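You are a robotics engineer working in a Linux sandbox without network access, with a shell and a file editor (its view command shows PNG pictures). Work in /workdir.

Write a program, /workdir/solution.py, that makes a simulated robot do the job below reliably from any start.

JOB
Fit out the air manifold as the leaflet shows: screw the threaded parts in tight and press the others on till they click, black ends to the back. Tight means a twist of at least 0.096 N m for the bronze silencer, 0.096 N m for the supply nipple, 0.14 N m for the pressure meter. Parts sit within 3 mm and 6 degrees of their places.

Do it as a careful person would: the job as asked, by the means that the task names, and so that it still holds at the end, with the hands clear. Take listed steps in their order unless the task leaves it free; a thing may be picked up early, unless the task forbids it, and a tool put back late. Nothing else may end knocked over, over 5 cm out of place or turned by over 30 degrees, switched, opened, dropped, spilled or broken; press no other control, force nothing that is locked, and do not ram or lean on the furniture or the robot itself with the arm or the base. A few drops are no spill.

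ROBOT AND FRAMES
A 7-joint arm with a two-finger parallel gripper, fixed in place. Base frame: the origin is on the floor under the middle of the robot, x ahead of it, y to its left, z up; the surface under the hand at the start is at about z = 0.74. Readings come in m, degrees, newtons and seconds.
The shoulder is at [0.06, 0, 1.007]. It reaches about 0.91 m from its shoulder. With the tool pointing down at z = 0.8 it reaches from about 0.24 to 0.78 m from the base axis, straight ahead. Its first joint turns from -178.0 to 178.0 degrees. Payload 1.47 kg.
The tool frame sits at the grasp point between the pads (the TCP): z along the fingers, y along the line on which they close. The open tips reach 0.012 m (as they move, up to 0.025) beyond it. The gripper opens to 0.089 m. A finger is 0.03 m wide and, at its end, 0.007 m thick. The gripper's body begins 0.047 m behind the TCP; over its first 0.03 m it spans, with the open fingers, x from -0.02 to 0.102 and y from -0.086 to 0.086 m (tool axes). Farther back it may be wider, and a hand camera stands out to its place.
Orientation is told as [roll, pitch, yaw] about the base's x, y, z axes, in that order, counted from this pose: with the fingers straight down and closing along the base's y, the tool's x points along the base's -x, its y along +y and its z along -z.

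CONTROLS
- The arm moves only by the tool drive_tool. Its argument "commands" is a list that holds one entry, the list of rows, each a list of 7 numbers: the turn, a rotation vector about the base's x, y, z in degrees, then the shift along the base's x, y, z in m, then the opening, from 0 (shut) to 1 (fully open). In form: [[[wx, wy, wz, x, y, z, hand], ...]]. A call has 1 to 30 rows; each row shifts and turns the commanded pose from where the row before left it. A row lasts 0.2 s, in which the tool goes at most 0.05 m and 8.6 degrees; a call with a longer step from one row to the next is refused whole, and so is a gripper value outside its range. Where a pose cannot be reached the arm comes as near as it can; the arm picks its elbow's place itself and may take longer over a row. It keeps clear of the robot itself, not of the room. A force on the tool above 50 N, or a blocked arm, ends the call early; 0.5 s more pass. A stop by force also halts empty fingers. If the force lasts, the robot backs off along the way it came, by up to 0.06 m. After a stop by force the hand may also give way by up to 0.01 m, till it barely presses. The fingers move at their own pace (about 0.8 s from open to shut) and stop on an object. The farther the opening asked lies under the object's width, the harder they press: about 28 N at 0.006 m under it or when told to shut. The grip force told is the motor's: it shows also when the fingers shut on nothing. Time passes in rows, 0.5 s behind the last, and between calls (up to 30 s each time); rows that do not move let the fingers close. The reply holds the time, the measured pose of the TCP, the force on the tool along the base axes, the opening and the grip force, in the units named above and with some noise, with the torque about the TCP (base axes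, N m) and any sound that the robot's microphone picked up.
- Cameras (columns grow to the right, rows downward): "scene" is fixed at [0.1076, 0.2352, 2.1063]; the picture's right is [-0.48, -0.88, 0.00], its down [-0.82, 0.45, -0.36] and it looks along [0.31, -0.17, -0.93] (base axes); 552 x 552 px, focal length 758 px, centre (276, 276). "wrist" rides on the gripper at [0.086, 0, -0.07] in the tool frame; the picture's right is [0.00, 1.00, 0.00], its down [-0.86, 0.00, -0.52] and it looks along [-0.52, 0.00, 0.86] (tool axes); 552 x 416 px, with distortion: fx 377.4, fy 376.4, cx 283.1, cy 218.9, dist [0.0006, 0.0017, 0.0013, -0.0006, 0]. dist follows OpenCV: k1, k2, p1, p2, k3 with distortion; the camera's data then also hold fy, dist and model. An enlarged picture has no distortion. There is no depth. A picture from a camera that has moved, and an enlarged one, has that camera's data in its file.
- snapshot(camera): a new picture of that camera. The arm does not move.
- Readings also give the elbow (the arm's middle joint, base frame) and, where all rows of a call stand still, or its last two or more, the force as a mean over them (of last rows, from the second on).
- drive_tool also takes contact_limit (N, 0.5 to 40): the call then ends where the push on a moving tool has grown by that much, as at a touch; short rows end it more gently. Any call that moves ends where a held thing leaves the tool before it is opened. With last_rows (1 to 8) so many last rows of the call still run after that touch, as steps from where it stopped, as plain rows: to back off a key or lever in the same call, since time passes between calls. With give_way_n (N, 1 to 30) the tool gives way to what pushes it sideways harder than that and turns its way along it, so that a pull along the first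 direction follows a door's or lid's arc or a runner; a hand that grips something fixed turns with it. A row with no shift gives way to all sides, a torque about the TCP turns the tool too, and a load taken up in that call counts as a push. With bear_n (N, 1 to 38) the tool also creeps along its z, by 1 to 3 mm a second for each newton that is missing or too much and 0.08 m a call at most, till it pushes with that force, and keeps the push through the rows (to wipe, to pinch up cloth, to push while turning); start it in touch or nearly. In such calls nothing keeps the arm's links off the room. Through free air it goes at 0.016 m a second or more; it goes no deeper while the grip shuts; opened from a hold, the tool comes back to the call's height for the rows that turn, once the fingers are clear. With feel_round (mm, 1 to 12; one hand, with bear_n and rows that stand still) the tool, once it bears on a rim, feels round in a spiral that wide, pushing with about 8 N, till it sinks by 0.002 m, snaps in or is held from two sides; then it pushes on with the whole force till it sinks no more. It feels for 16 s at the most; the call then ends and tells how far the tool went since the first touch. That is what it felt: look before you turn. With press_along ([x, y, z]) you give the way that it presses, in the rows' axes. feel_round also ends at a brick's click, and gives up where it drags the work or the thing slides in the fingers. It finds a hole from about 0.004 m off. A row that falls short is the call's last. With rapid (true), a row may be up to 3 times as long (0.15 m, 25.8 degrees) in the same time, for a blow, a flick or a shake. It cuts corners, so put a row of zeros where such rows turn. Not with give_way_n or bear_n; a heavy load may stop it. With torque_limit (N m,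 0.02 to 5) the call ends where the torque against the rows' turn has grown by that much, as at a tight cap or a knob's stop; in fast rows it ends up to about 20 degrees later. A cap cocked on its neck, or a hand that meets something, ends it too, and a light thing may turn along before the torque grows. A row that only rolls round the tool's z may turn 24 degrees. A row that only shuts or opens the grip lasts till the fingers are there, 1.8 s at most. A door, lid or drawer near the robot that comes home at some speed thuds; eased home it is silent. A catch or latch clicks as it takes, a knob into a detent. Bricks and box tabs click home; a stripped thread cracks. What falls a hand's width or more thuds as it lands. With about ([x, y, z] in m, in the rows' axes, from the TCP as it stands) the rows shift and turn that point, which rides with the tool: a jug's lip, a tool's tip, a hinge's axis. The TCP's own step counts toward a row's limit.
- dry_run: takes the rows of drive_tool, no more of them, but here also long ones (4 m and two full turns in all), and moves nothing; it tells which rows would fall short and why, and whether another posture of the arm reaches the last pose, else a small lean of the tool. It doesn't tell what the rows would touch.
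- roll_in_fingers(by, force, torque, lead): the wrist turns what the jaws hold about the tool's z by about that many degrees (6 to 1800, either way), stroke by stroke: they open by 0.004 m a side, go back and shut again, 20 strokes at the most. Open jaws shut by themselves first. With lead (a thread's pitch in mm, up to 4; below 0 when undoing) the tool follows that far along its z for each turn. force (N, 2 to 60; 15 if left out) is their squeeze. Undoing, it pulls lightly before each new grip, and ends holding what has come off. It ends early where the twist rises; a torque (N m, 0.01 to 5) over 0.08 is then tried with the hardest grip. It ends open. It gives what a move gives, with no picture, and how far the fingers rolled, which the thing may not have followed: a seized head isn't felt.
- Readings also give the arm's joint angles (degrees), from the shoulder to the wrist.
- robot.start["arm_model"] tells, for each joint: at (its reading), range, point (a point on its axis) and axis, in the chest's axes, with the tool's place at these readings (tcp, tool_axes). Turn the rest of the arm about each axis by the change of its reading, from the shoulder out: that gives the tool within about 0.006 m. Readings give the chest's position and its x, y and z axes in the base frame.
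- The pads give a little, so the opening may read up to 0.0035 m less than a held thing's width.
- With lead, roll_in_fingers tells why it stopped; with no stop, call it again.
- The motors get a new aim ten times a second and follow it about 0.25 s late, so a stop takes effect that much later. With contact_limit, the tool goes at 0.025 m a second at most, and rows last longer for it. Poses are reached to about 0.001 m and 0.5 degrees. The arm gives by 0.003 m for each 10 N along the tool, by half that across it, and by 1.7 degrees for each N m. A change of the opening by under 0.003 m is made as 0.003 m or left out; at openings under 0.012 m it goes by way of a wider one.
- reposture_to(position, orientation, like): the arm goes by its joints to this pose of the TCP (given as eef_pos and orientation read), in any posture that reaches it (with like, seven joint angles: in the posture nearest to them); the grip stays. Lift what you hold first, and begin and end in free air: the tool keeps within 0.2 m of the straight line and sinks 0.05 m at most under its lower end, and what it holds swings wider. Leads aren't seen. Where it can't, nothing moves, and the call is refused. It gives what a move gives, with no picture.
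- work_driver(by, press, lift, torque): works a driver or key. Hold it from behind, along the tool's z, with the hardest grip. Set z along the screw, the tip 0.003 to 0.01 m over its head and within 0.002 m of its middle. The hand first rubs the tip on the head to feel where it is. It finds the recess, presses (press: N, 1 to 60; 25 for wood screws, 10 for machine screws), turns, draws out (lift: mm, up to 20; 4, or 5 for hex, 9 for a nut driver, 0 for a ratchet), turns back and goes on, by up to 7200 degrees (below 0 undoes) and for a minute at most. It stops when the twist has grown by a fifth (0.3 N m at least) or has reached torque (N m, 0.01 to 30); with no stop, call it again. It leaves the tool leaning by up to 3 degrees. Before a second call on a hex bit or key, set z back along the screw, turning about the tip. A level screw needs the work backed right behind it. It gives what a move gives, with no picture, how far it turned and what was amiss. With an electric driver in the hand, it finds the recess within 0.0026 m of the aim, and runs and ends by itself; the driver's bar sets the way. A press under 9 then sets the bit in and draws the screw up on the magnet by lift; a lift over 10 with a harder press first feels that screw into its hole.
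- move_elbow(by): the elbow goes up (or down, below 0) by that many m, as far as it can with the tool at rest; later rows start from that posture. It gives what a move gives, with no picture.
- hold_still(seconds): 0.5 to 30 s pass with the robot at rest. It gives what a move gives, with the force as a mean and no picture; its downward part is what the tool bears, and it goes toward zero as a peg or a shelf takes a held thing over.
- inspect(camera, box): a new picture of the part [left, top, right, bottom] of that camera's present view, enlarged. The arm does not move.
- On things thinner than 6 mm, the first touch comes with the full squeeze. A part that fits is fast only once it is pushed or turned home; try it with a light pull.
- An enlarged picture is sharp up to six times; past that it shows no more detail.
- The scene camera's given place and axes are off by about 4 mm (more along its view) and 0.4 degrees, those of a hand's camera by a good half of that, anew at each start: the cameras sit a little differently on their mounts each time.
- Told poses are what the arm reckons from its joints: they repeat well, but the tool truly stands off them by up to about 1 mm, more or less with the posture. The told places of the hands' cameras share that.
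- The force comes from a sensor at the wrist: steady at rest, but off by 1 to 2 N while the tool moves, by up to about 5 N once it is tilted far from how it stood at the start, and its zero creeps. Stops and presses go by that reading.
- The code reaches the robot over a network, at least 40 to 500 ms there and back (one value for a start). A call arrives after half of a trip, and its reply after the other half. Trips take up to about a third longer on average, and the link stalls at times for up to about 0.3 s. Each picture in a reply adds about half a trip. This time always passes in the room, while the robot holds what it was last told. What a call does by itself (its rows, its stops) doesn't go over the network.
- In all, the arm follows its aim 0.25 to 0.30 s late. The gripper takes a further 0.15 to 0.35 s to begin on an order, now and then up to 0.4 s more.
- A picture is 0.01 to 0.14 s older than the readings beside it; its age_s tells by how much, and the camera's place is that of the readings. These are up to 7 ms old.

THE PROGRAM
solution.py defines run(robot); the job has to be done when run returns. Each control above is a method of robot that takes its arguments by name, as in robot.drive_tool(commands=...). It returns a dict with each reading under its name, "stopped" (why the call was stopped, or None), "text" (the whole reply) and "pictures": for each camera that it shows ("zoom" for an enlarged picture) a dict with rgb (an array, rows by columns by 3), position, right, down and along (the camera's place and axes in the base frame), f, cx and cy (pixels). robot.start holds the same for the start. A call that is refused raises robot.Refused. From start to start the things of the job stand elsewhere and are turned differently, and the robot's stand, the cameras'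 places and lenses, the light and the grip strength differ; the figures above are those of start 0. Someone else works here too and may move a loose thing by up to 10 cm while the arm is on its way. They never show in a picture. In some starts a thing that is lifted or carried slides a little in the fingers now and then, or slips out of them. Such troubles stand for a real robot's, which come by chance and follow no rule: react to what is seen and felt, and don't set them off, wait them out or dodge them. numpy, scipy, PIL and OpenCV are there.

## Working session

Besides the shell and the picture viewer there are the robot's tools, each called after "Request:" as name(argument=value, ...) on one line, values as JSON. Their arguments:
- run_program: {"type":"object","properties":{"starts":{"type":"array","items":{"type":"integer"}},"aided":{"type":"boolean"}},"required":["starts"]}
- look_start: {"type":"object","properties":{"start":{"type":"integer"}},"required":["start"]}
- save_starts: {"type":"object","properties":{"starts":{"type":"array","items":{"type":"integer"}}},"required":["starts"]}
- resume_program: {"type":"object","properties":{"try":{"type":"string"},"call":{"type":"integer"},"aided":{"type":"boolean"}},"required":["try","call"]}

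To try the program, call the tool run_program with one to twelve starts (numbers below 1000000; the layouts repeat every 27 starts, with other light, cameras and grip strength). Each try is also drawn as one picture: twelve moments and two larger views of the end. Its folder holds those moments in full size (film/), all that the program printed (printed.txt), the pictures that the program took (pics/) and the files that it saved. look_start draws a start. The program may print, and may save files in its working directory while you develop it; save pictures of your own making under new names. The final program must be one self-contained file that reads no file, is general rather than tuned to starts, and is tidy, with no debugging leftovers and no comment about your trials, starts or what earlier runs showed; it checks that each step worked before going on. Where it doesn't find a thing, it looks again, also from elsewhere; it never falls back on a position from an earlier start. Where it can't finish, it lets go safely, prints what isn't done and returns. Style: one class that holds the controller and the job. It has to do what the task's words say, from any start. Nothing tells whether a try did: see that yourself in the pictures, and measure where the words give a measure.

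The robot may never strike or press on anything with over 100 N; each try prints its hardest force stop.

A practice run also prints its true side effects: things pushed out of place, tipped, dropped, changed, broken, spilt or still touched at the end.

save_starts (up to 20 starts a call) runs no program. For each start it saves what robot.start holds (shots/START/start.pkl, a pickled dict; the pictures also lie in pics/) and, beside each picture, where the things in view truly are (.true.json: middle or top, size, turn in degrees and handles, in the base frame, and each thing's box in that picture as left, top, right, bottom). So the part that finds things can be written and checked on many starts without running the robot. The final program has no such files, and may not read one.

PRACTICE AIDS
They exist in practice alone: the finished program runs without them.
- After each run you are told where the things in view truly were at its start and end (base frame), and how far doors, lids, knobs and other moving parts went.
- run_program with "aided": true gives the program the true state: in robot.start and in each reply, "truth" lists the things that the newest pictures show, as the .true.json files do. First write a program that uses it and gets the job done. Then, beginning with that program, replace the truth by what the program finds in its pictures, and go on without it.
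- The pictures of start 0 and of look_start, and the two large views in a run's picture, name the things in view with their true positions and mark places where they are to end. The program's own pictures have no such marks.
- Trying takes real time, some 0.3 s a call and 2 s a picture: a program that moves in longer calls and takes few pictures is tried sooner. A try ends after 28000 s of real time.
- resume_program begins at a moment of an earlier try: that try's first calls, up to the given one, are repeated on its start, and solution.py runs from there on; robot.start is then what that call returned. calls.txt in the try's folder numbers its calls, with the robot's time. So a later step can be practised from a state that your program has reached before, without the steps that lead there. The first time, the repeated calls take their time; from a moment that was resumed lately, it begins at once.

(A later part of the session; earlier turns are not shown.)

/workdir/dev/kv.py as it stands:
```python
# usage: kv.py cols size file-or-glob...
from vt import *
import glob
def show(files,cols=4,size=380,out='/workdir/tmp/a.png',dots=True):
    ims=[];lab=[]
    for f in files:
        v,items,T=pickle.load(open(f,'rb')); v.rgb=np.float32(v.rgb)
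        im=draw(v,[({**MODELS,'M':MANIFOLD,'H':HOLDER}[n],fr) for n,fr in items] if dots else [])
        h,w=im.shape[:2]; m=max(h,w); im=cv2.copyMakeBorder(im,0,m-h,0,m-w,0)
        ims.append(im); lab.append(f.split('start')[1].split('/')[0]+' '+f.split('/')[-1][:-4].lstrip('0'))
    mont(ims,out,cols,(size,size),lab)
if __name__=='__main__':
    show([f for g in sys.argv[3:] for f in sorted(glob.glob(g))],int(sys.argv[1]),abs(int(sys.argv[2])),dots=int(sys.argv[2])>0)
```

```bash
cd /workdir/runs; for s in 1 11; do echo "#### $s"; cut -c1-330 009_start$s/out.txt; done
```

```text
#### 1
   35.7 fixtures 0.93 0.94 0.48 [615.5, 48.74, 775.93] [615.69, -274.03, 757.92] mount [-2.77, -1.28, -1.52]
   35.7 found 13
   35.7 ===== ('meter', -30, 122) cpu 9.68
   48.1 study meter shares 0.55 0.56 tilt 0.32 at [577.66, -149.17, 759.53] low 0.47
   48.1 plan meter fit w 40.0 theta 0.16 lean 0.27 costs 0.21 0.11 early 0.0
   53.5    hover share 0.76 shift [-0.0, -0.23, -0.24] [0.19, 0.03, 0.17]
   56.9    down [-0.37, 0.16, -0.18] None [0.0, -0.3, 0.3]
   58.6    grip 39.1 [-0.2, -0.1, 0.2]
   64.6    held shares 0.76 0.78 shift [-0.59, 1.17, 0.09] turn [0.17, -0.13, -0.05] slid-steady [-0.15, -0.02, 0.13]
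   64.6    site share 0.94 [0.42, -0.65, -0.29]
   70.4    settled 4 [0.89, 0.28, 0.88] [-0.31, -0.11, -0.0]
   72.2    touch True height 4.92 off [0.27, -0.04] [-0.6, -0.6, 0.2] [0.06, -0.07, 0.01] 39.1
  148.5    >> ['fingers rolled: 1075.0', 'strokes: 8', 'stopped: the twist at the wrist rose to the torque asked for'] F [0.1, -0.1, 0.0] w 0.06 z 0.81
  148.5    rolled height 1.42 off [0.97, 0.76] [0.1, -0.1, 0.0] [0.01, 0.01, 0.0] 58.7
  151.3 ===== ('cap', 34, 120) cpu 11.01
  157.0 study cap shares 0.72 0.79 tilt 0.34 at [706.14, 272.96, 752.19] low 0.19
  157.0 plan cap fit w 30.0 theta 0.18 lean 0.28 costs 0.17 0.21 early 0.0
  161.9    hover share 1.0 shift [-0.39, 0.62, -0.15] [0.01, 0.15, -0.78]
  165.2    down [0.14, -0.12, 0.06] None [0.0, 0.1, 0.2]
  166.7    grip 29.6 [-0.2, -0.1, 0.3]
  171.8    held shares 0.75 0.77 shift [-0.58, 2.02, 0.35] turn [0.17, -0.35, 0.38] slid-steady [-0.31, 0.1, 0.3]
  171.8    site share 0.75 [0.04, -0.96, 0.15]
  173.3    settled 1 [0.12, -0.15, -0.36] [-0.22, 0.02, -0.0]
  175.2    touch True height 8.66 off [-0.53, -0.16] [-0.2, -0.3, 0.6] [0.01, 0.07, 0.0] 29.6
  178.2    >> ['the tool went since the first touch: [-0.0006, -0.0002, -0.0109]', 'heard: snap', 'stopped in row 3: it sank and bears again, or is held from two sides; the commanded pose is now the measured one'] F [3.4, 0.9, -2.4] w 0.03 z 0.8
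  178.2    pressed height -2.44 off [-1.03, -0.16] [3.4, 0.9, -2.4] [0.09, 0.04, 0.08] 29.6
  181.0 ===== ('blank', 20, -63) cpu 12.14
  188.5 study blank shares 0.79 0.83 tilt 1.7 at [480.57, 137.14, 746.94] low -2.32
  188.5 plan blank fit w 62.0 theta 1.7 lean 0.0 costs 0.65 0.29 early 0.0
  193.9    hover share 0.87 shift [1.08, -1.32, 0.01] [0.22, -0.28, -0.17]
  197.2    down [-0.03, -0.63, -0.59] None [-0.2, 0.1, 0.6]
  199.2    grip 0.0 [-1.2, 1.0, 8.5]
blank: the fingers missed the blank
  208.4 study blank shares 0.13 0.22 tilt 92.62 at [512.96, 148.97, 771.59] low -0.04
  217.3 study blank shares 0.93 0.86 tilt 0.3 at [510.73, 179.88, 749.04] low -0.04
  217.3 plan blank fit w 62.0 theta 0.16 lean 0.25 costs 0.48 0.25 early 0.0
  222.7    hover share 0.97 shift [-0.0, -1.07, -0.28] [0.02, 0.06, -0.18]
  226.0    down [-0.01, -0.16, -0.4] None [0.1, -0.2, 0.3]
  227.7    grip 61.9 [0.2, 0.0, 0.7]
  233.7    held shares 0.91 0.91 shift [-0.64, 0.99, 0.22] turn [0.33, -0.93, -0.1] slid-steady [-0.26, 0.04, 0.21]
  233.7    site share 1.0 [0.2, -0.17, 0.08]
  239.5    settled 4 [-0.05, -0.27, 0.18] [0.01, 0.06, 0.1]
  241.7    touch True height 1.42 off [0.11, -0.73] [0.7, -0.6, -0.7] [-0.02, -0.07, -0.02] 61.9
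  250.7    >> ['the tool went since the first touch: [-0.0001, -0.0002, -0.0016]', 'heard: snap', 'stopped in row 3: it sank and bears again, or is held from two sides; the commanded pose is now the measured one'] F [1.5, -0.4, -0.4] w 0.06 z 0.8
  250.7    pressed height -0.78 off [0.51, -1.03] [1.5, -0.4, -0.4] [0.01, 0.01, 0.01] 61.9
  253.9 END cpu 15.0
#### 11
   43.6 fixtures 0.93 0.94 0.93 [617.06, 50.04, 776.88] [616.77, -272.34, 759.12] mount [3.21, 1.96, 2.03]
   43.6 found 13
   43.6 ===== ('meter', -30, 122) cpu 7.15
   54.2 study meter shares 0.88 0.88 tilt 0.05 at [457.02, -179.2, 760.05] low 0.07
   54.2 plan meter fit w 40.0 theta 0.05 lean 0.0 costs 0.08 0.19 early 0.0
   59.8    hover share 0.86 shift [0.05, 0.3, 0.08] [0.02, 0.0, -0.13]
   64.0    down [-0.27, 0.01, -0.02] None [0.0, 0.2, 0.0]
   66.3    grip 40.0 [0.1, 0.1, 0.2]
   75.3    held shares 0.75 0.76 shift [-1.63, 0.71, -0.35] turn [2.22, 0.41, 0.06] slid-steady [-0.13, -0.01, 0.06]
   75.3    site share 0.57 [0.48, 0.04, -0.12]
   82.4    settled 4 [0.91, -0.14, -0.02] [0.21, 0.45, -0.42]
   84.5    touch True height 4.72 off [-0.84, 0.55] [0.5, 0.4, 0.6] [-0.07, 0.1, 0.0] 40.0
  145.7    >> ['fingers rolled: 1030.0', 'strokes: 6'] F [0.1, 0.2, -0.1] w 0.06 z 0.81
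  145.7    rolled height 3.42 off [-0.64, 0.35] [0.1, 0.2, -0.1] [-0.03, 0.01, 0.0] 59.2
  170.3    >> ['fingers rolled: 29.0', 'strokes: 2', 'stopped: the twist at the wrist rose to the torque asked for'] F [0.2, 0.2, 0.0] w 0.06 z 0.81
  170.3    rolled height 3.12 off [-0.54, 0.35] [0.2, 0.2, 0.0] [-0.02, 0.03, 0.0] 58.8
  173.8 ===== ('fitting', -38, 63) cpu 8.48
  180.9 study fitting shares 0.84 0.84 tilt 90.75 at [736.72, -195.86, 749.11] low 0.19
  180.9 plan fitting lay w 16.0 theta 90.75 lean 0.0 costs 0.24 5.04 early 0.0
  186.9    hover share 0.88 shift [-0.59, 0.43, -0.02] [-0.12, -0.04, 0.25]
  191.1    down [0.04, -0.03, 0.58] None [0.1, 0.0, 0.0]
  192.8    grip 16.0 [0.3, -0.3, 0.1]
  201.8    held shares 0.89 0.88 shift [-0.26, -0.49, -0.14] turn [-0.11, 0.57, -0.11] slid-steady [0.25, -0.0, -0.32]
  206.2    bench True [0.47, -0.11, -0.69] [0.1, 0.0, 0.6]
  209.5 plan fitting stand w 16.0 theta 31.0 lean 59.0 costs 4.61 1.39 early 4.91
  219.2    hover share 0.86 shift [2.69, 0.41, -0.04] [-0.05, -0.03, -0.16]
  223.3    down [-0.04, -0.49, 0.25] None [0.3, -1.9, -0.9]
  225.0    grip 15.6 [0.1, -2.0, -0.7]
  235.8    held shares 0.85 0.89 shift [-1.32, -0.34, -0.12] turn [0.01, -1.49, 0.29] slid-steady [-2.42, -0.06, 2.06]
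  235.8    site share 1.0 [-0.87, 0.91, 0.2]
  238.0    settled 1 [0.14, -0.15, -1.09] [0.12, -0.08, -0.15]
  240.0    hole False tip z -4.68 off [-0.47, 0.2] [1.4, 0.4, -0.1]
  243.3 plan fitting fit w 16.0 theta 0.08 lean 0.04 costs 0.92 0.24 early 0.0
  249.3    hover share 0.97 shift [-0.09, -0.4, -0.07] [0.04, -0.1, 0.44]
  253.6    down [0.06, -0.19, 0.33] None [0.3, 0.2, -0.1]
  255.3    grip 15.6 [0.3, -0.2, -0.1]
  262.6    held shares 0.75 0.93 shift [-0.62, -0.52, 3.86] turn [0.07, 0.56, -0.09] slid-steady [-2.4, -0.08, 3.38]
  262.6    site share 0.99 [-0.91, 0.1, 0.04]
  269.7    settled 4 [-0.47, -0.1, -0.09] [-0.2, 0.14, 0.0]
  271.7    touch True height 7.69 off [-0.1, -0.01] [-0.2, 0.1, 0.2] [-0.01, 0.05, 0.0] 15.6
  277.1    >> ['the tool went since the first touch: [-0.0009, 0.0004, -0.0153]', 'heard: snap', 'stopped in row 3: it sank and bears again, or is held from two sides; the commanded pose is now the measured one'] F [0.7, 0.3, -0.2] w 0.02 z 0.8
  277.1    pressed height -7.71 off [-0.8, 0.49] [0.7, 0.3, -0.2] [0.01, -0.01, -0.01] 15.6
  280.4 ===== ('stopper', -38, -63) cpu 10.36
  290.3 study stopper shares 1.0 1.0 tilt 89.7 at [547.63, -136.19, 749.58] low 0.73
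  290.3 plan stopper stand w 16.0 theta 36.7 lean 53.0 costs 5.78 1.32 early 4.76
  301.7    hover share 0.99 shift [0.8, 0.18, -0.19] [-0.01, 0.02, 0.18]
  305.9    down [-0.08, -0.12, -0.24] None [3.8, 1.8, 0.8]
  307.3    grip 16.0 [3.8, 2.2, 1.2]
  317.4    held shares 0.51 0.61 shift [-0.92, -0.28, 1.94] turn [0.03, 9.24, -2.52] slid-steady [-1.31, -0.16, 1.81]
  317.4    site share 1.0 [-0.87, 0.33, -0.04]
  320.8    >> ['out of reach, approached as far as the arm can: row 1 (row 1: the arm is stretched; short by 0.004 m and 1.0 degrees)'] F [2.1, 0.3, 0.0] w 0.02 z 0.8
  321.8    >> ['out of reach, approached as far as the arm can: row 1 (row 1: the arm is stretched; short by 0.004 m and 1.0 degrees)'] F [1.4, 0.3, -0.1] w 0.02 z 0.8
  323.0    >> ['out of reach, approached as far as the arm can: row 1 (row 1: the arm is stretched; short by 0.004 m and 0.0 degrees)'] F [2.0, -0.3, -0.6] w 0.02 z 0.8
  323.0    settled 4 [2.58, -2.7, -3.56] [-0.25, 0.26, 0.04]
  325.0    hole True tip z 0.2 off [-2.67, 3.4] [1.7, 0.2, 0.7]
  342.9    >> ['out of reach, approached as far as the arm can: row 3 (row 3: the arm is stretched; short by 0.0 m and 0.0 degrees)', 'the tool went since the first touch: [0.0004, 0.0002, 0.0001]'] F [1.7, 0.2, 0.3] w 0.02 z 0.79
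  342.9    felt tip z 0.2 off [-2.27, 3.6] [1.7, 0.2, 0.3]
  346.6 plan stopper fit w 16.0 theta 0.05 lean 0.01 costs 1.04 0.27 early 0.0
  354.7    hover share 0.01 shift [-0.3, 0.4, 0.0] [0.0, 0.0, -0.03]
stopper: the stopper is not where it was
  363.2 study stopper shares 0.98 0.98 tilt 91.41 at [595.12, -261.31, 767.37] low 0.07
  363.2 plan stopper lay w 16.0 theta 91.41 lean 0.0 costs 0.45 4.77 early 0.0
  368.5    hover share 0.97 shift [0.35, -0.23, -0.1] [0.06, 0.03, 0.65]
  372.6    down [-0.24, 0.59, -0.23] None [0.5, 0.0, -0.3]
  374.3    grip 15.6 [0.6, 0.2, -0.4]
  381.9    held shares 0.79 0.83 shift [0.73, -0.19, 0.17] turn [0.05, -0.11, -0.05] slid-steady [-1.78, -0.18, 2.3]
  386.4    bench True [-0.05, 0.09, -1.07] [0.6, 0.1, 0.2]
  389.7 plan stopper stand w 16.0 theta 31.0 lean 59.0 costs 4.44 1.38 early 4.85
  399.2    hover share 1.0 shift [0.37, -0.09, -0.01] [0.01, 0.05, 0.3]
  403.3    down [-0.21, -0.12, -0.32] None [0.4, -1.9, -0.9]
  404.9    grip 15.6 [0.4, -2.0, -1.2]
  416.4    held shares 0.74 0.77 shift [-1.75, 1.04, -0.4] turn [1.14, -1.26, -1.27] slid-steady [-0.32, -0.03, 0.29]
  416.4    site share 0.87 [-0.64, -0.21, -0.16]
  418.5    settled 1 [0.14, 0.16, -0.14] [0.14, -0.1, -0.02]
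  420.6    hole False tip z -5.4 off [-0.1, -0.19] [0.8, -0.1, -0.3]
  423.9 plan stopper fit w 16.0 theta 0.05 lean 0.0 costs 0.87 0.25 early 0.0
  429.7    hover share 0.91 shift [0.21, 0.2, -0.13] [0.0, 0.04, -0.0]
  434.0    down [-0.06, 0.12, -0.34] None [0.4, 0.1, -0.2]
  435.5    grip 16.0 [0.3, -0.1, -0.2]
  442.8    held shares 0.4 0.4 shift [-0.74, 0.97, -0.12] turn [1.01, -0.48, 0.05] slid-steady [-0.61, -0.09, 0.59]
  442.8    site share 1.0 [-0.46, -0.54, 0.13]
  444.9    settled 1 [0.0, 0.18, -0.07] [-0.07, 0.12, 0.01]
  446.9    touch True height 8.17 off [0.03, -0.12] [0.3, -0.2, -0.5] [0.01, 0.04, 0.0] 15.6
  450.6    >> ['the tool went since the first touch: [-0.0002, -0.0003, -0.0089]', 'heard: snap', 'stopped in row 3: it sank and bears again, or is held from two sides; the commanded pose is now the measured one'] F [0.8, -0.1, 0.9] w 0.02 z 0.8
  450.6    pressed height -0.13 off [0.13, -0.22] [0.8, -0.1, 0.9] [0.06, 0.05, -0.01] 15.6
  453.9 END cpu 13.25
```

```bash
cd /workdir/runs; for s in 3 14 23 24; do echo "#### $s"; cut -c1-250 009_start$s/out.txt | sed "s/; the commanded pose is now the measured one//; s/the tool went since the first touch/went/; s/stopped in row 3: it sank and bears again, or is held from two sides/SANK/"; done
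```

```text
#### 3
   41.0 fixtures 0.91 0.94 0.72 [615.88, 98.7, 776.06] [615.94, -223.19, 758.24] mount [-0.51, -0.65, -0.11]
   41.0 found 13
   41.0 ===== ('cap', 34, 120) cpu 9.34
   53.8 study cap shares 1.0 1.0 tilt 0.82 at [721.58, 225.96, 752.21] low -0.03
   53.8 plan cap fit w 30.0 theta 0.11 lean 0.81 costs 0.25 0.19 early 0.0
   59.5    hover share 1.0 shift [-0.18, 0.02, -0.12] [-0.02, 0.15, -0.83]
   63.5    down [0.02, 0.2, -0.19] None [0.0, 0.0, 0.2]
   65.5    grip 29.6 [-0.1, 0.1, 0.4]
   71.2    held shares 0.8 0.65 shift [-0.27, 1.34, 0.47] turn [0.72, -0.54, -0.57] slid-steady [-0.91, 0.56, -1.39]
   71.2    site share 0.8 [-0.3, -0.26, -0.27]
   77.6    settled 4 [-0.1, -0.34, 0.13] [0.47, 0.1, 0.01]
   79.6    touch True height 8.77 off [-0.55, 0.19] [-0.8, -0.2, 0.1] [-0.02, 0.0, 0.0] 29.6
   83.1    >> ['went: [-0.0006, -0.0006, -0.0094]', 'heard: snap', 'SANK'] F [-0.1, 0.0, 0.2] w 0.03 z 0.8
   83.1    pressed height -0.23 off [-0.95, -0.21] [-0.1, 0.0, 0.2] [-0.01, 0.03, -0.01] 29.6
   86.1 ===== ('blank', 20, -63) cpu 10.45
   92.4 study blank shares 1.0 1.0 tilt 0.27 at [611.4, 325.66, 749.05] low -0.14
   92.4 plan blank fit w 62.0 theta 0.12 lean 0.24 costs 0.26 0.36 early 0.0
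  100.4    hover share 1.0 shift [-0.72, -0.04, -0.46] [0.1, 0.08, -0.12]
  105.0    down [0.43, -0.44, -0.82] None [-0.1, -0.1, 0.3]
  106.8    grip 62.1 [0.0, -0.3, 0.5]
  116.2    held shares 0.74 0.91 shift [-3.95, 1.16, 1.12] turn [-0.14, -0.91, 0.12] slid-steady [-2.13, 0.51, 1.53]
  116.2    site share 1.0 [-0.17, -0.03, -0.07]
  122.6    settled 4 [0.51, -0.34, 0.23] [-0.43, 0.07, 0.12]
  125.1    touch True height 0.37 off [0.25, -0.69] [0.3, -0.9, 0.3] [0.01, -0.01, -0.01] 62.1
  132.7    >> ['went: [-0.0002, 0.0002, -0.0016]', 'heard: snap', 'SANK'] F [1.5, -0.1, -0.3] w 0.06 z 0.8
  132.7    pressed height -1.83 off [0.05, -0.69] [1.5, -0.1, -0.3] [-0.14, 0.12, -0.02] 62.1
  135.8 ===== ('green', 20, 21) cpu 11.63
  143.2 study green shares 0.86 0.86 tilt 89.69 at [428.5, 332.86, 751.88] low -0.42
  143.2 plan green stand w 62.0 theta 64.69 lean 25.0 costs 2.31 1.22 early 0.0
  149.5    hover share 0.89 shift [-0.73, -0.31, -0.4] [-0.0, -0.19, 0.34]
  153.3    down [0.16, 0.22, -0.22] None [0.5, -0.2, 0.1]
  155.4    grip 62.1 [0.4, -0.4, 0.2]
  164.4    held shares 0.79 0.82 shift [2.0, 0.97, 0.95] turn [-0.64, 0.79, -0.94] slid-steady [-1.1, -0.39, 0.81]
  168.1    bench True [0.6, -0.23, 2.9] [-0.6, 0.2, 0.2]
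  171.1 plan green fit w 62.0 theta 0.0 lean 0.0 costs 0.35 0.47 early 0.0
  177.5    hover share 0.91 shift [0.78, 0.26, -0.29] [0.13, 0.14, -0.35]
  181.3    down [-0.04, 0.2, -0.38] None [0.1, -0.1, 0.2]
  183.4    grip 62.1 [0.5, 0.2, 0.2]
  193.2    held shares 0.23 0.77 shift [-3.69, 1.12, 10.78] turn [-0.54, -1.42, -0.21] slid-steady [-2.3, 1.06, 10.91]
  193.2    site share 0.99 [-0.19, -0.04, 0.0]
  195.1    settled 1 [0.21, -0.11, 0.28] [-0.06, -0.13, -0.11]
  197.4    touch True height 1.21 off [0.26, -0.72] [-0.1, -1.3, 0.0] [0.01, 0.01, 0.02] 62.1
  204.4    >> ['went: [-0.0008, 0.0002, -0.0017]', 'heard: snap', 'SANK'] F [1.5, -0.1, -1.1] w 0.06 z 0.81
  204.4    pressed height -0.79 off [-0.34, -0.42] [1.5, -0.1, -1.1] [-0.13, 0.18, -0.02] 62.1
  207.9 END cpu 13.89
#### 14
   40.1 fixtures 0.92 0.95 0.55 [616.72, 100.02, 775.94] [616.79, -222.59, 757.71] mount [-0.59, -3.33, -1.64]
   40.1 found 13
   40.1 ===== ('nipple', 0, -141) cpu 8.74
   49.7 study nipple shares 0.67 0.66 tilt 89.99 at [601.97, -388.49, 749.01] low -0.47
   49.7 plan nipple lay w 22.0 theta 89.99 lean 0.0 costs 0.14 6.26 early 0.0
   54.5    hover share 0.0 shift [0.0, -0.0, 0.0] [-0.0, 0.0, 0.0]
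nipple: the nipple is not where it was
   63.2 study nipple shares 0.14 0.15 tilt 89.78 at [574.95, -418.28, 749.4] low -0.13
   75.0 study nipple shares 0.69 0.69 tilt 90.1 at [560.44, -433.77, 748.72] low -0.77
   75.0 plan nipple lay w 22.0 theta 90.1 lean 0.0 costs 0.2 6.19 early 0.0
   79.6    hover share 0.59 shift [-0.49, -0.54, 0.04] [0.02, 0.01, 0.02]
   83.3    down [0.58, 0.28, -0.63] None [-0.3, 0.4, -0.1]
   84.8    grip 22.0 [-0.1, 0.0, 0.2]
   91.4    held shares 0.74 0.83 shift [-2.16, 0.84, 0.02] turn [-0.39, -3.9, 0.38] slid-steady [-1.24, -0.01, 1.01]
   95.3    bench True [0.35, 0.0, -0.96] [-0.1, 0.1, 0.3]
   98.3 plan nipple stand w 22.0 theta 26.0 lean 64.0 costs 5.54 2.27 early 4.79
  111.1    hover share 0.67 shift [-0.42, -0.15, 0.01] [0.03, -0.01, 0.71]
  114.8    down [0.44, -0.19, -0.03] None [0.8, 1.4, -1.3]
  116.3    grip 22.0 [0.7, 1.4, -1.3]
  118.1    >> ['stopped in row 5: the held thing left the tool'] F [0.6, 1.4, -1.8] w 0.0 z 0.81
nipple: the nipple slipped out of the fingers
  132.6 study nipple shares 0.64 0.64 tilt 90.32 at [322.77, -469.97, 749.64] low 0.15
  132.6 plan nipple stand w 22.0 theta 26.32 lean 64.0 costs 5.58 2.29 early 4.89
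  141.9    hover share 0.6 shift [-0.06, -0.66, -0.0] [0.05, -0.02, 0.11]
  145.5    down [0.17, 0.29, -0.04] None [1.0, 1.3, -1.6]
  146.8    grip 22.0 [0.8, 1.5, -1.5]
  159.4    held shares 0.8 0.83 shift [-1.37, -0.68, -0.68] turn [0.53, 1.87, 1.36] slid-steady [0.69, 0.02, -1.03]
  159.4    site share 1.0 [-0.96, -0.09, 0.3]
  162.7    settled 2 [-0.05, 0.01, 0.22] [-0.18, 0.02, -0.01]
  165.9    hole True tip z -3.86 off [-0.16, -0.19] [0.0, 0.2, 1.5]
  168.9 plan nipple fit w 22.0 theta 0.03 lean 0.14 costs 1.68 0.19 early 0.0
  175.3    hover share 0.6 shift [-0.21, 0.12, 0.04] [-0.05, -0.02, 1.62]
  179.0    down [-0.21, 0.41, -0.96] None [0.2, -0.2, 0.1]
  180.5    grip 21.1 [-0.1, 0.1, 0.5]
  185.4    held shares 0.86 0.92 shift [0.31, 0.02, 0.05] turn [0.12, 1.42, -0.76] slid-steady [-1.76, -0.14, 2.08]
  185.4    site share 0.83 [-0.93, -0.65, -0.07]
  191.9    settled 4 [-0.74, -0.01, -0.01] [-0.14, 0.01, -0.0]
  193.8    touch True height 4.61 off [-0.46, 0.04] [0.3, 0.0, 0.5] [0.01, 0.07, 0.0] 21.1
  255.8    >> ['fingers rolled: 990.0', 'strokes: 7'] F [0.2, 0.0, 0.2] w 0.03 z 0.8
  255.8    rolled height 1.11 off [-0.16, 0.24] [0.2, 0.0, 0.2] [0.0, 0.05, 0.01] 31.9
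  279.5    >> ['fingers rolled: 62.0', 'strokes: 3', 'stopped: the twist at the wrist rose to the torque asked for'] F [0.1, -0.4, 0.2] w 0.03 z 0.8
  279.5    rolled height 0.91 off [-0.36, 1.14] [0.1, -0.4, 0.2] [0.04, 0.03, 0.01] 29.1
  282.5 ===== ('silencer', 37, -110) cpu 13.7
  289.9 study silencer shares 0.96 0.96 tilt 96.82 at [736.91, -131.11, 749.21] low 0.01
  289.9 plan silencer lay w 22.0 theta 108.82 lean 12.0 costs 0.25 20.72 early 0.0
  294.8    hover share 0.99 shift [-0.08, -0.27, -0.13] [-0.0, 0.0, 0.06]
  298.4    down [-0.14, -0.03, -0.97] None [0.1, -0.1, 0.6]
  299.9    grip 22.0 [0.1, 0.0, 1.0]
  307.9    held shares 0.95 0.94 shift [-2.28, -0.14, -0.72] turn [0.22, -1.47, 0.09] slid-steady [-0.15, -0.01, 0.07]
  311.6    bench True [0.12, 0.17, -0.11] [0.6, 0.4, -0.5]
  314.6 plan silencer lay w 22.0 theta 109.0 lean 12.0 costs 0.09 20.4 early 0.0
  318.5    hover share 0.99 shift [-0.52, 0.06, -0.12] [0.01, -0.01, -0.16]
  322.2    down [-0.43, 0.14, -1.17] None [0.4, 0.2, -0.7]
  323.5    grip 22.0 [0.6, 0.3, -0.7]
  327.4    held shares 0.97 0.96 shift [-0.49, -0.08, -0.16] turn [0.06, -0.77, -0.01] slid-steady [-0.18, -0.06, 0.15]
  331.2    bench True [-0.17, -0.3, -0.1] [0.7, 0.3, -0.6]
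  334.7 plan silencer lay w 22.0 theta 109.0 lean 12.0 costs 0.09 20.4 early 0.0
  338.4    hover share 0.98 shift [-0.77, -0.19, -0.15] [0.01, -0.01, -0.18]
  342.1    down [-0.18, -0.01, -0.75] None [0.5, 0.5, -0.8]
  343.4    grip 22.0 [0.4, 0.3, -0.8]
  347.2    held shares 0.95 0.96 shift [-0.23, -0.29, -0.13] turn [0.13, -0.81, 0.03] slid-steady [-0.16, -0.08, 0.12]
  350.9    bench True [-0.28, 0.06, -0.3] [0.5, 0.0, -0.2]
  353.7 plan silencer lay w 22.0 theta 109.0 lean 12.0 costs 0.08 20.4 early 0.0
  357.6    hover share 0.99 shift [-0.75, -0.02, -0.14] [0.01, -0.0, -0.24]
  361.2    down [-0.11, -0.19, -0.86] None [0.5, 0.2, -0.6]
  362.8    grip 22.0 [0.5, 0.1, -0.4]
  366.6    held shares 0.9 0.95 shift [0.03, -0.13, 0.05] turn [-0.16, -0.43, -0.08] slid-steady [-0.24, -0.12, 0.2]
  370.5    bench True [0.27, -0.1, -0.3] [0.6, 0.5, -0.4]
  373.6 plan silencer lay w 22.0 theta 109.0 lean 12.0 costs 0.09 20.4 early 0.0
  377.4    hover share 0.99 shift [-0.06, -0.14, -0.15] [0.01, -0.0, -0.35]
  381.1    down [-0.09, 0.14, -0.85] None [0.9, 0.2, -0.7]
  382.4    grip 22.0 [0.8, 0.1, -0.7]
  383.9    >> ['stopped in row 5: the held thing left the tool'] F [0.7, 0.2, -1.0] w 0.0 z 0.81
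silencer: the silencer slipped out of the fingers
  395.6 study silencer shares 0.97 0.97 tilt 96.4 at [715.95, -43.21, 749.54] low 0.33
  395.6 plan silencer lay w 22.0 theta 84.4 lean 12.0 costs 0.25 20.51 early 0.0
  404.2    hover share 0.99 shift [-0.01, -0.3, -0.09] [-0.2, -0.11, 0.08]
  408.0    down [-0.24, -0.33, 0.67] None [0.3, -0.1, 0.5]
  410.3    grip 22.0 [-0.2, 0.0, 2.4]
  418.6    held shares 0.96 0.97 shift [-0.48, 0.73, -0.19] turn [-0.53, 0.99, 0.23] slid-steady [-1.45, 0.07, 1.64]
  422.4    bench True [0.29, 0.19, 0.09] [0.4, -0.1, 0.7]
  425.4 plan silencer lay w 22.0 theta 85.0 lean 12.0 costs 0.08 20.13 early 0.0
  429.2    hover share 0.99 shift [0.54, 0.32, -0.1] [-0.15, -0.09, 0.12]
  432.8    down [0.15, 0.58, -0.27] None [0.2, -0.2, 0.6]
  434.1    grip 22.0 [0.3, -0.1, 0.6]
  438.0    held shares 0.9 0.94 shift [-0.27, -0.33, 0.04] turn [-0.1, -0.07, 0.09] slid-steady [-0.88, 0.04, 1.03]
  441.8    bench True [0.3, 0.06, -0.31] [0.7, -0.3, 0.7]
  444.8 plan silencer lay w 22.0 theta 85.0 lean 12.0 costs 0.08 20.13 early 0.0
  448.5    hover share 0.99 shift [0.16, -0.52, -0.12] [-0.15, -0.1, 0.07]
  452.1    down [0.22, -0.38, -0.55] None [0.4, -0.3, 0.9]
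  453.5    grip 22.0 [0.4, -0.2, 0.9]
  457.2    held shares 0.94 0.97 shift [-0.19, 0.24, 0.04] turn [-0.51, 0.15, 0.19] slid-steady [-1.1, 0.05, 1.21]
  461.1    bench True [0.27, 0.21, -0.35] [0.5, -0.4, 0.8]
  464.1 plan silencer lay w 22.0 theta 85.0 lean 12.0 costs 0.08 20.13 early 0.0
  467.9    hover share 0.99 shift [0.29, 0.22, -0.09] [-0.14, -0.09, 0.04]
  471.5    down [-0.12, -0.02, 0.22] None [0.2, -0.2, 0.6]
  473.0    grip 22.0 [0.3, -0.2, 0.5]
  476.8    held shares 0.88 0.94 shift [-0.34, -0.05, -0.02] turn [-0.26, 0.25, 0.42] slid-steady [-1.13, 0.01, 1.26]
  479.7    bench True [1.7, -1.28, 14.89] [-1.4, 1.2, 9.1]
  483.4 plan silencer lay w 22.0 theta 85.0 lean 12.0 costs 0.09 20.13 early 0.0
  487.1    hover share 0.06 shift [-0.55, 0.66, 0.02] [-0.0, 0.0, -0.19]
silencer: the silencer is not where it was
not done: the silencer
  488.7 END cpu 17.49
#### 23
   46.5 fixtures 0.93 0.93 0.51 [564.82, 98.16, 776.81] [564.83, -223.91, 759.26] mount [-0.06, 1.06, 0.97]
   46.5 found 13
   46.5 ===== ('stopper', -38, -63) cpu 8.68
   57.2 study stopper shares 0.95 0.95 tilt 89.97 at [496.06, -203.45, 749.2] low 0.43
   57.2 plan stopper lay w 16.0 theta 89.97 lean 0.0 costs 2.61 5.33 early 0.0
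   64.6    hover share 0.98 shift [-0.4, -0.06, -0.06] [-0.01, -0.01, 0.37]
   68.8    down [-0.12, 0.1, -0.64] None [0.0, 0.1, 0.2]
   70.5    grip 16.1 [0.0, -0.1, 0.1]
   78.4    held shares 0.92 0.92 shift [-0.58, -1.41, -0.05] turn [-0.21, -0.53, -0.14] slid-steady [-0.5, 0.01, 0.55]
   82.9    bench True [0.15, 0.04, -0.66] [0.0, -0.1, 0.5]
   86.1 plan stopper stand w 16.0 theta 31.0 lean 59.0 costs 4.84 1.39 early 4.85
   99.3    hover share 1.0 shift [-0.55, -0.22, 0.06] [-0.01, 0.07, -0.17]
  103.5    down [0.2, 0.14, 0.17] None [0.3, -0.2, 0.7]
  104.9    grip 16.1 [0.5, -0.1, 1.1]
stopper: it found no way there; nothing moved
  122.7 study stopper shares 1.0 1.0 tilt 89.99 at [257.46, -345.1, 748.74] low -0.03
  122.7 plan stopper stand w 16.0 theta 30.99 lean 59.0 costs 4.42 1.26 early 4.81
  132.2    hover share 1.0 shift [-0.4, 0.01, 0.07] [-0.01, -0.07, 0.4]
  136.3    down [0.2, 0.37, -0.02] None [-0.2, 0.1, 0.5]
  137.8    grip 15.6 [-0.2, 0.3, 1.1]
  147.7    held shares 0.77 0.77 shift [-2.28, 2.53, -0.66] turn [0.6, -1.01, 0.0] slid-steady [0.54, 0.03, -0.57]
  147.7    site share 1.0 [-0.51, 0.36, -0.16]
  149.8    settled 1 [-0.12, -0.21, -0.23] [-0.09, 0.22, 0.04]
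  151.8    hole False tip z -5.53 off [-0.18, 0.16] [0.0, -0.1, 0.4]
  155.1 plan stopper fit w 16.0 theta 0.07 lean 0.01 costs 0.9 0.24 early 0.0
  161.2    hover share 0.93 shift [0.8, -0.18, -0.15] [-0.04, 0.07, 0.88]
  165.3    down [0.36, -0.39, -0.59] None [0.2, -0.1, 0.3]
  167.0    grip 15.6 [0.9, 1.7, 0.9]
  174.3    held shares 0.13 0.15 shift [1.21, 0.76, 0.19] turn [-1.16, 1.4, 0.09] slid-steady [0.45, 0.06, 0.5]
  174.3    site share 1.0 [-0.59, 0.22, 0.04]
  181.3    settled 4 [0.09, -0.21, 0.42] [0.13, -0.32, 0.1]
  182.7    touch True height 13.58 off [0.28, 0.48] [0.1, -0.1, 0.6] [0.01, -0.02, 0.0] 15.6
  195.5    >> ['went: [-0.0025, 0.0019, -0.0067]', 'SANK'] F [1.3, 0.0, 0.4] w 0.02 z 0.81
  195.5    pressed height 6.78 off [-1.52, 2.28] [1.3, 0.0, 0.4] [0.06, -0.02, 0.03] 16.1
  199.0 ===== ('red', 20, 63) cpu 11.48
  206.8 study red shares 0.92 0.92 tilt 90.05 at [598.32, 361.23, 753.04] low 0.08
  206.8 plan red lay w 62.0 theta 90.05 lean 0.14 costs 0.17 2.83 early 0.0
  213.2    hover share 0.99 shift [-0.27, -0.35, -0.25] [0.03, -0.01, -0.07]
  217.4    down [-0.56, -0.1, 0.4] None [0.1, -0.1, 0.2]
  219.6    grip 62.1 [0.1, -0.3, 0.6]
  227.2    held shares 0.98 0.98 shift [0.11, -0.4, -0.09] turn [0.15, 0.12, 0.24] slid-steady [0.02, -0.0, -0.02]
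  231.5    bench True [0.32, -0.22, 0.04] [0.2, -0.4, 0.5]
  235.9 plan red stand w 62.0 theta 65.0 lean 25.0 costs 3.69 1.35 early 0.35
  244.2    hover share 0.9 shift [-0.4, 0.88, -0.29] [-0.25, -0.04, 0.08]
  248.3    down [-0.22, 0.17, -0.62] None [0.1, -0.3, 0.6]
  250.5    grip 62.1 [0.2, -0.2, 2.7]
  259.9    held shares 0.71 0.82 shift [-0.43, 1.0, 2.33] turn [-0.4, 0.29, -0.57] slid-steady [-1.58, -0.58, 1.23]
  264.5    bench True [0.3, 0.06, 0.52] [0.6, 0.1, 0.9]
  267.9 plan red fit w 62.0 theta 0.0 lean 0.0 costs 0.38 0.42 early 0.0
  276.0    hover share 0.87 shift [-0.03, 0.32, -0.19] [0.11, 0.12, -0.47]
  280.1    down [0.18, 0.13, -0.63] None [0.3, 0.0, 0.4]
  282.3    grip 62.1 [0.6, 0.3, 0.4]
  292.5    held shares 0.8 0.79 shift [-2.99, -0.28, -0.41] turn [-0.37, -0.83, 0.13] slid-steady [-0.43, 0.18, 0.38]
  292.5    site share 1.0 [-0.16, 0.1, 0.39]
  296.3    settled 2 [0.01, 0.24, -0.35] [0.12, -0.02, -0.28]
  298.7    touch True height 1.05 off [0.2, -0.37] [0.1, -0.1, 0.6] [0.01, 0.03, 0.0] 62.1
  306.1    >> ['went: [-0.0007, 0.0002, -0.0024]', 'heard: snap', 'SANK'] F [1.7, 0.5, -0.9] w 0.06 z 0.8
  306.1    pressed height -1.35 off [-0.4, -0.07] [1.7, 0.5, -0.9] [-0.16, 0.28, 0.0] 62.1
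  309.3 END cpu 14.05
#### 24
   38.1 fixtures 0.92 0.95 0.67 [616.96, 49.08, 776.74] [616.96, -273.45, 759.28] mount [-0.37, 0.61, 1.67]
   38.1 found 13
   38.1 ===== ('meter', -30, 122) cpu 10.52
   49.8 study meter shares 0.86 0.86 tilt 0.07 at [602.61, -138.25, 759.74] low -0.11
   49.8 plan meter fit w 40.0 theta 0.02 lean 0.06 costs 0.08 0.1 early 0.0
   55.1    hover share 0.83 shift [-0.1, -0.16, 0.05] [-0.05, -0.02, 0.2]
   58.8    down [0.73, 0.28, -0.48] None [-0.1, 0.2, 0.2]
   61.0    grip 39.6 [-0.2, 0.2, 0.1]
   69.0    held shares 0.78 0.78 shift [-0.33, 1.72, -0.06] turn [1.07, -0.2, -0.07] slid-steady [-0.0, 0.01, -0.03]
   69.0    site share 0.95 [-0.59, -0.72, -0.39]
   75.4    settled 4 [-0.01, -0.02, -0.33] [0.14, 0.04, -0.01]
   77.4    touch True height 4.33 off [-0.21, -0.0] [-0.6, 0.3, 0.3] [-0.05, -0.03, 0.0] 39.6
  152.9    >> ['fingers rolled: 1073.0', 'strokes: 8', 'stopped: the twist at the wrist rose to the torque asked for'] F [0.0, 0.5, 0.2] w 0.06 z 0.81
  152.9    rolled height 0.53 off [0.39, 0.4] [0.0, 0.5, 0.2] [-0.06, 0.0, 0.01] 58.4
  155.9 ===== ('cap', 34, 120) cpu 11.94
  163.5 study cap shares 0.98 1.0 tilt 0.27 at [451.68, 303.89, 753.2] low 0.41
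  163.5 plan cap fit w 30.0 theta 0.26 lean 0.05 costs 0.14 0.22 early 0.0
  168.9    hover share 1.0 shift [-0.33, -0.51, -0.41] [0.06, 0.09, 0.65]
  172.6    down [0.19, -0.16, -0.48] None [0.1, 0.3, 0.4]
  174.6    grip 30.0 [-0.1, 0.3, 0.5]
  182.7    held shares 0.89 0.89 shift [-0.98, -0.9, 0.57] turn [0.12, -0.54, -0.03] slid-steady [-0.31, -0.02, 0.31]
  182.7    site share 0.99 [-0.6, -0.1, -0.35]
  184.4    settled 1 [0.06, 0.02, -0.28] [-0.01, 0.08, -0.0]
  186.2    touch True height 8.88 off [-0.3, 0.58] [-0.8, 0.4, 0.4] [-0.03, -0.02, 0.02] 30.0
  189.5    >> ['went: [-0.0007, -0.0003, -0.0098]', 'heard: snap', 'SANK'] F [1.1, 1.3, -0.7] w 0.03 z 0.8
  189.5    pressed height -1.02 off [-0.9, -0.02] [1.1, 1.3, -0.7] [-0.04, 0.02, 0.0] 30.0
  192.5 ===== ('blank', 20, -63) cpu 13.12
  199.8 study blank shares 0.97 0.96 tilt 0.59 at [633.03, 420.25, 750.55] low 0.6
  199.8 plan blank fit w 62.0 theta 0.54 lean 0.23 costs 0.47 0.33 early 0.0
  207.3    hover share 1.0 shift [-0.17, 0.19, -0.65] [0.15, 0.0, 0.22]
  211.9    down [0.38, -0.06, 0.07] None [0.1, 0.3, 0.0]
  213.9    grip 62.0 [0.0, 0.4, 0.2]
  222.3    held shares 0.68 0.71 shift [-0.54, -1.63, 0.19] turn [-0.8, -0.85, -1.13] slid-steady [-1.14, -0.63, 1.39]
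  222.3    site share 0.98 [-0.44, -0.28, -0.24]
  229.4    settled 4 [-0.21, -0.3, -0.3] [0.17, 0.03, -0.03]
  231.3    touch True height 5.3 off [-0.2, 0.49] [0.2, 0.9, -0.1] [-0.13, 0.03, 0.0] 62.0
  242.1    >> ['went: [-0.0001, -0.0007, -0.0022]', 'heard: snap', 'SANK'] F [-1.1, 0.6, 1.0] w 0.06 z 0.8
  242.1    pressed height -0.5 off [-0.1, -0.41] [-1.1, 0.6, 1.0] [-0.08, 0.07, 0.02] 62.0
  245.1 END cpu 14.04
```

```bash
cd /workdir/dev; R=../runs; python kv.py 4 380 "$R/009_start23/k/001[678]*" "$R/009_start23/k/00199*" "$R/009_start11/k/004[2-5]*"; ls $R/009_start23/k | head -30
```

```text
00057.2_001_study.pkl
00057.2_002_study.pkl
00064.6_003_hover.pkl
00078.4_004_held.pkl
00099.3_005_hover.pkl
00122.7_006_study.pkl
00122.7_007_study.pkl
00132.2_008_hover.pkl
00147.7_009_held.pkl
00161.2_010_hover.pkl
00174.3_011_held.pkl
00182.7_012_touch.pkl
00199.0_013_done.pkl
00206.8_014_study.pkl
00206.8_015_study.pkl
00213.2_016_hover.pkl
00227.2_017_held.pkl
00244.2_018_hover.pkl
00259.9_019_held.pkl
00276.0_020_hover.pkl
00292.5_021_held.pkl
00298.7_022_touch.pkl
00309.3_023_done.pkl
```

View /workdir/tmp/a.png

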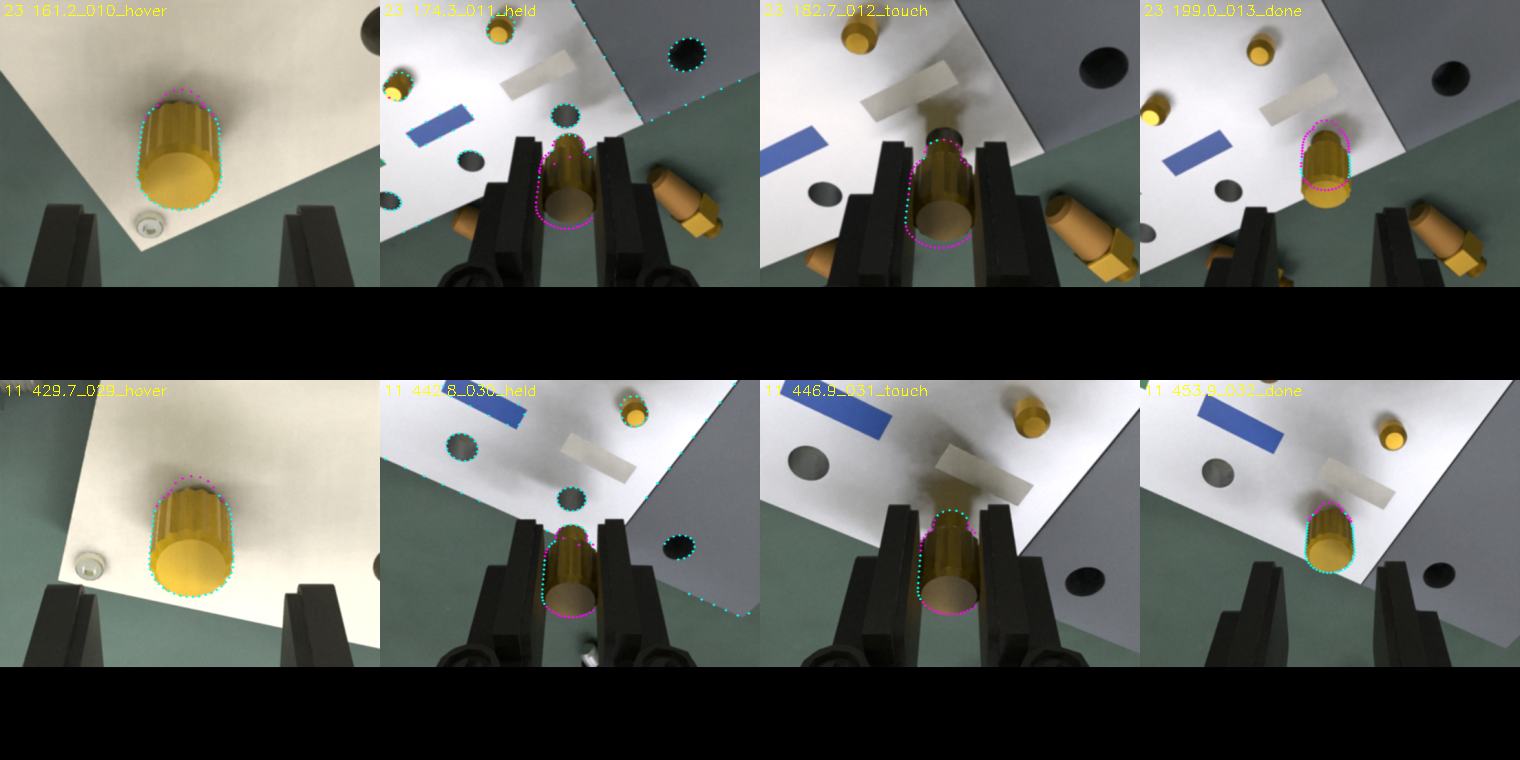

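```bash
cd /workdir/dev; R=../runs; python kv.py 5 -310 "$R/009_start11/k/00[0-3]*held*" "$R/009_start14/k/00[01]*held*" "$R/009_start14/k/0030*held*" "$R/009_start3/k/*held*" "$R/009_start24/k/*held*"
```

```text
(no output)
```

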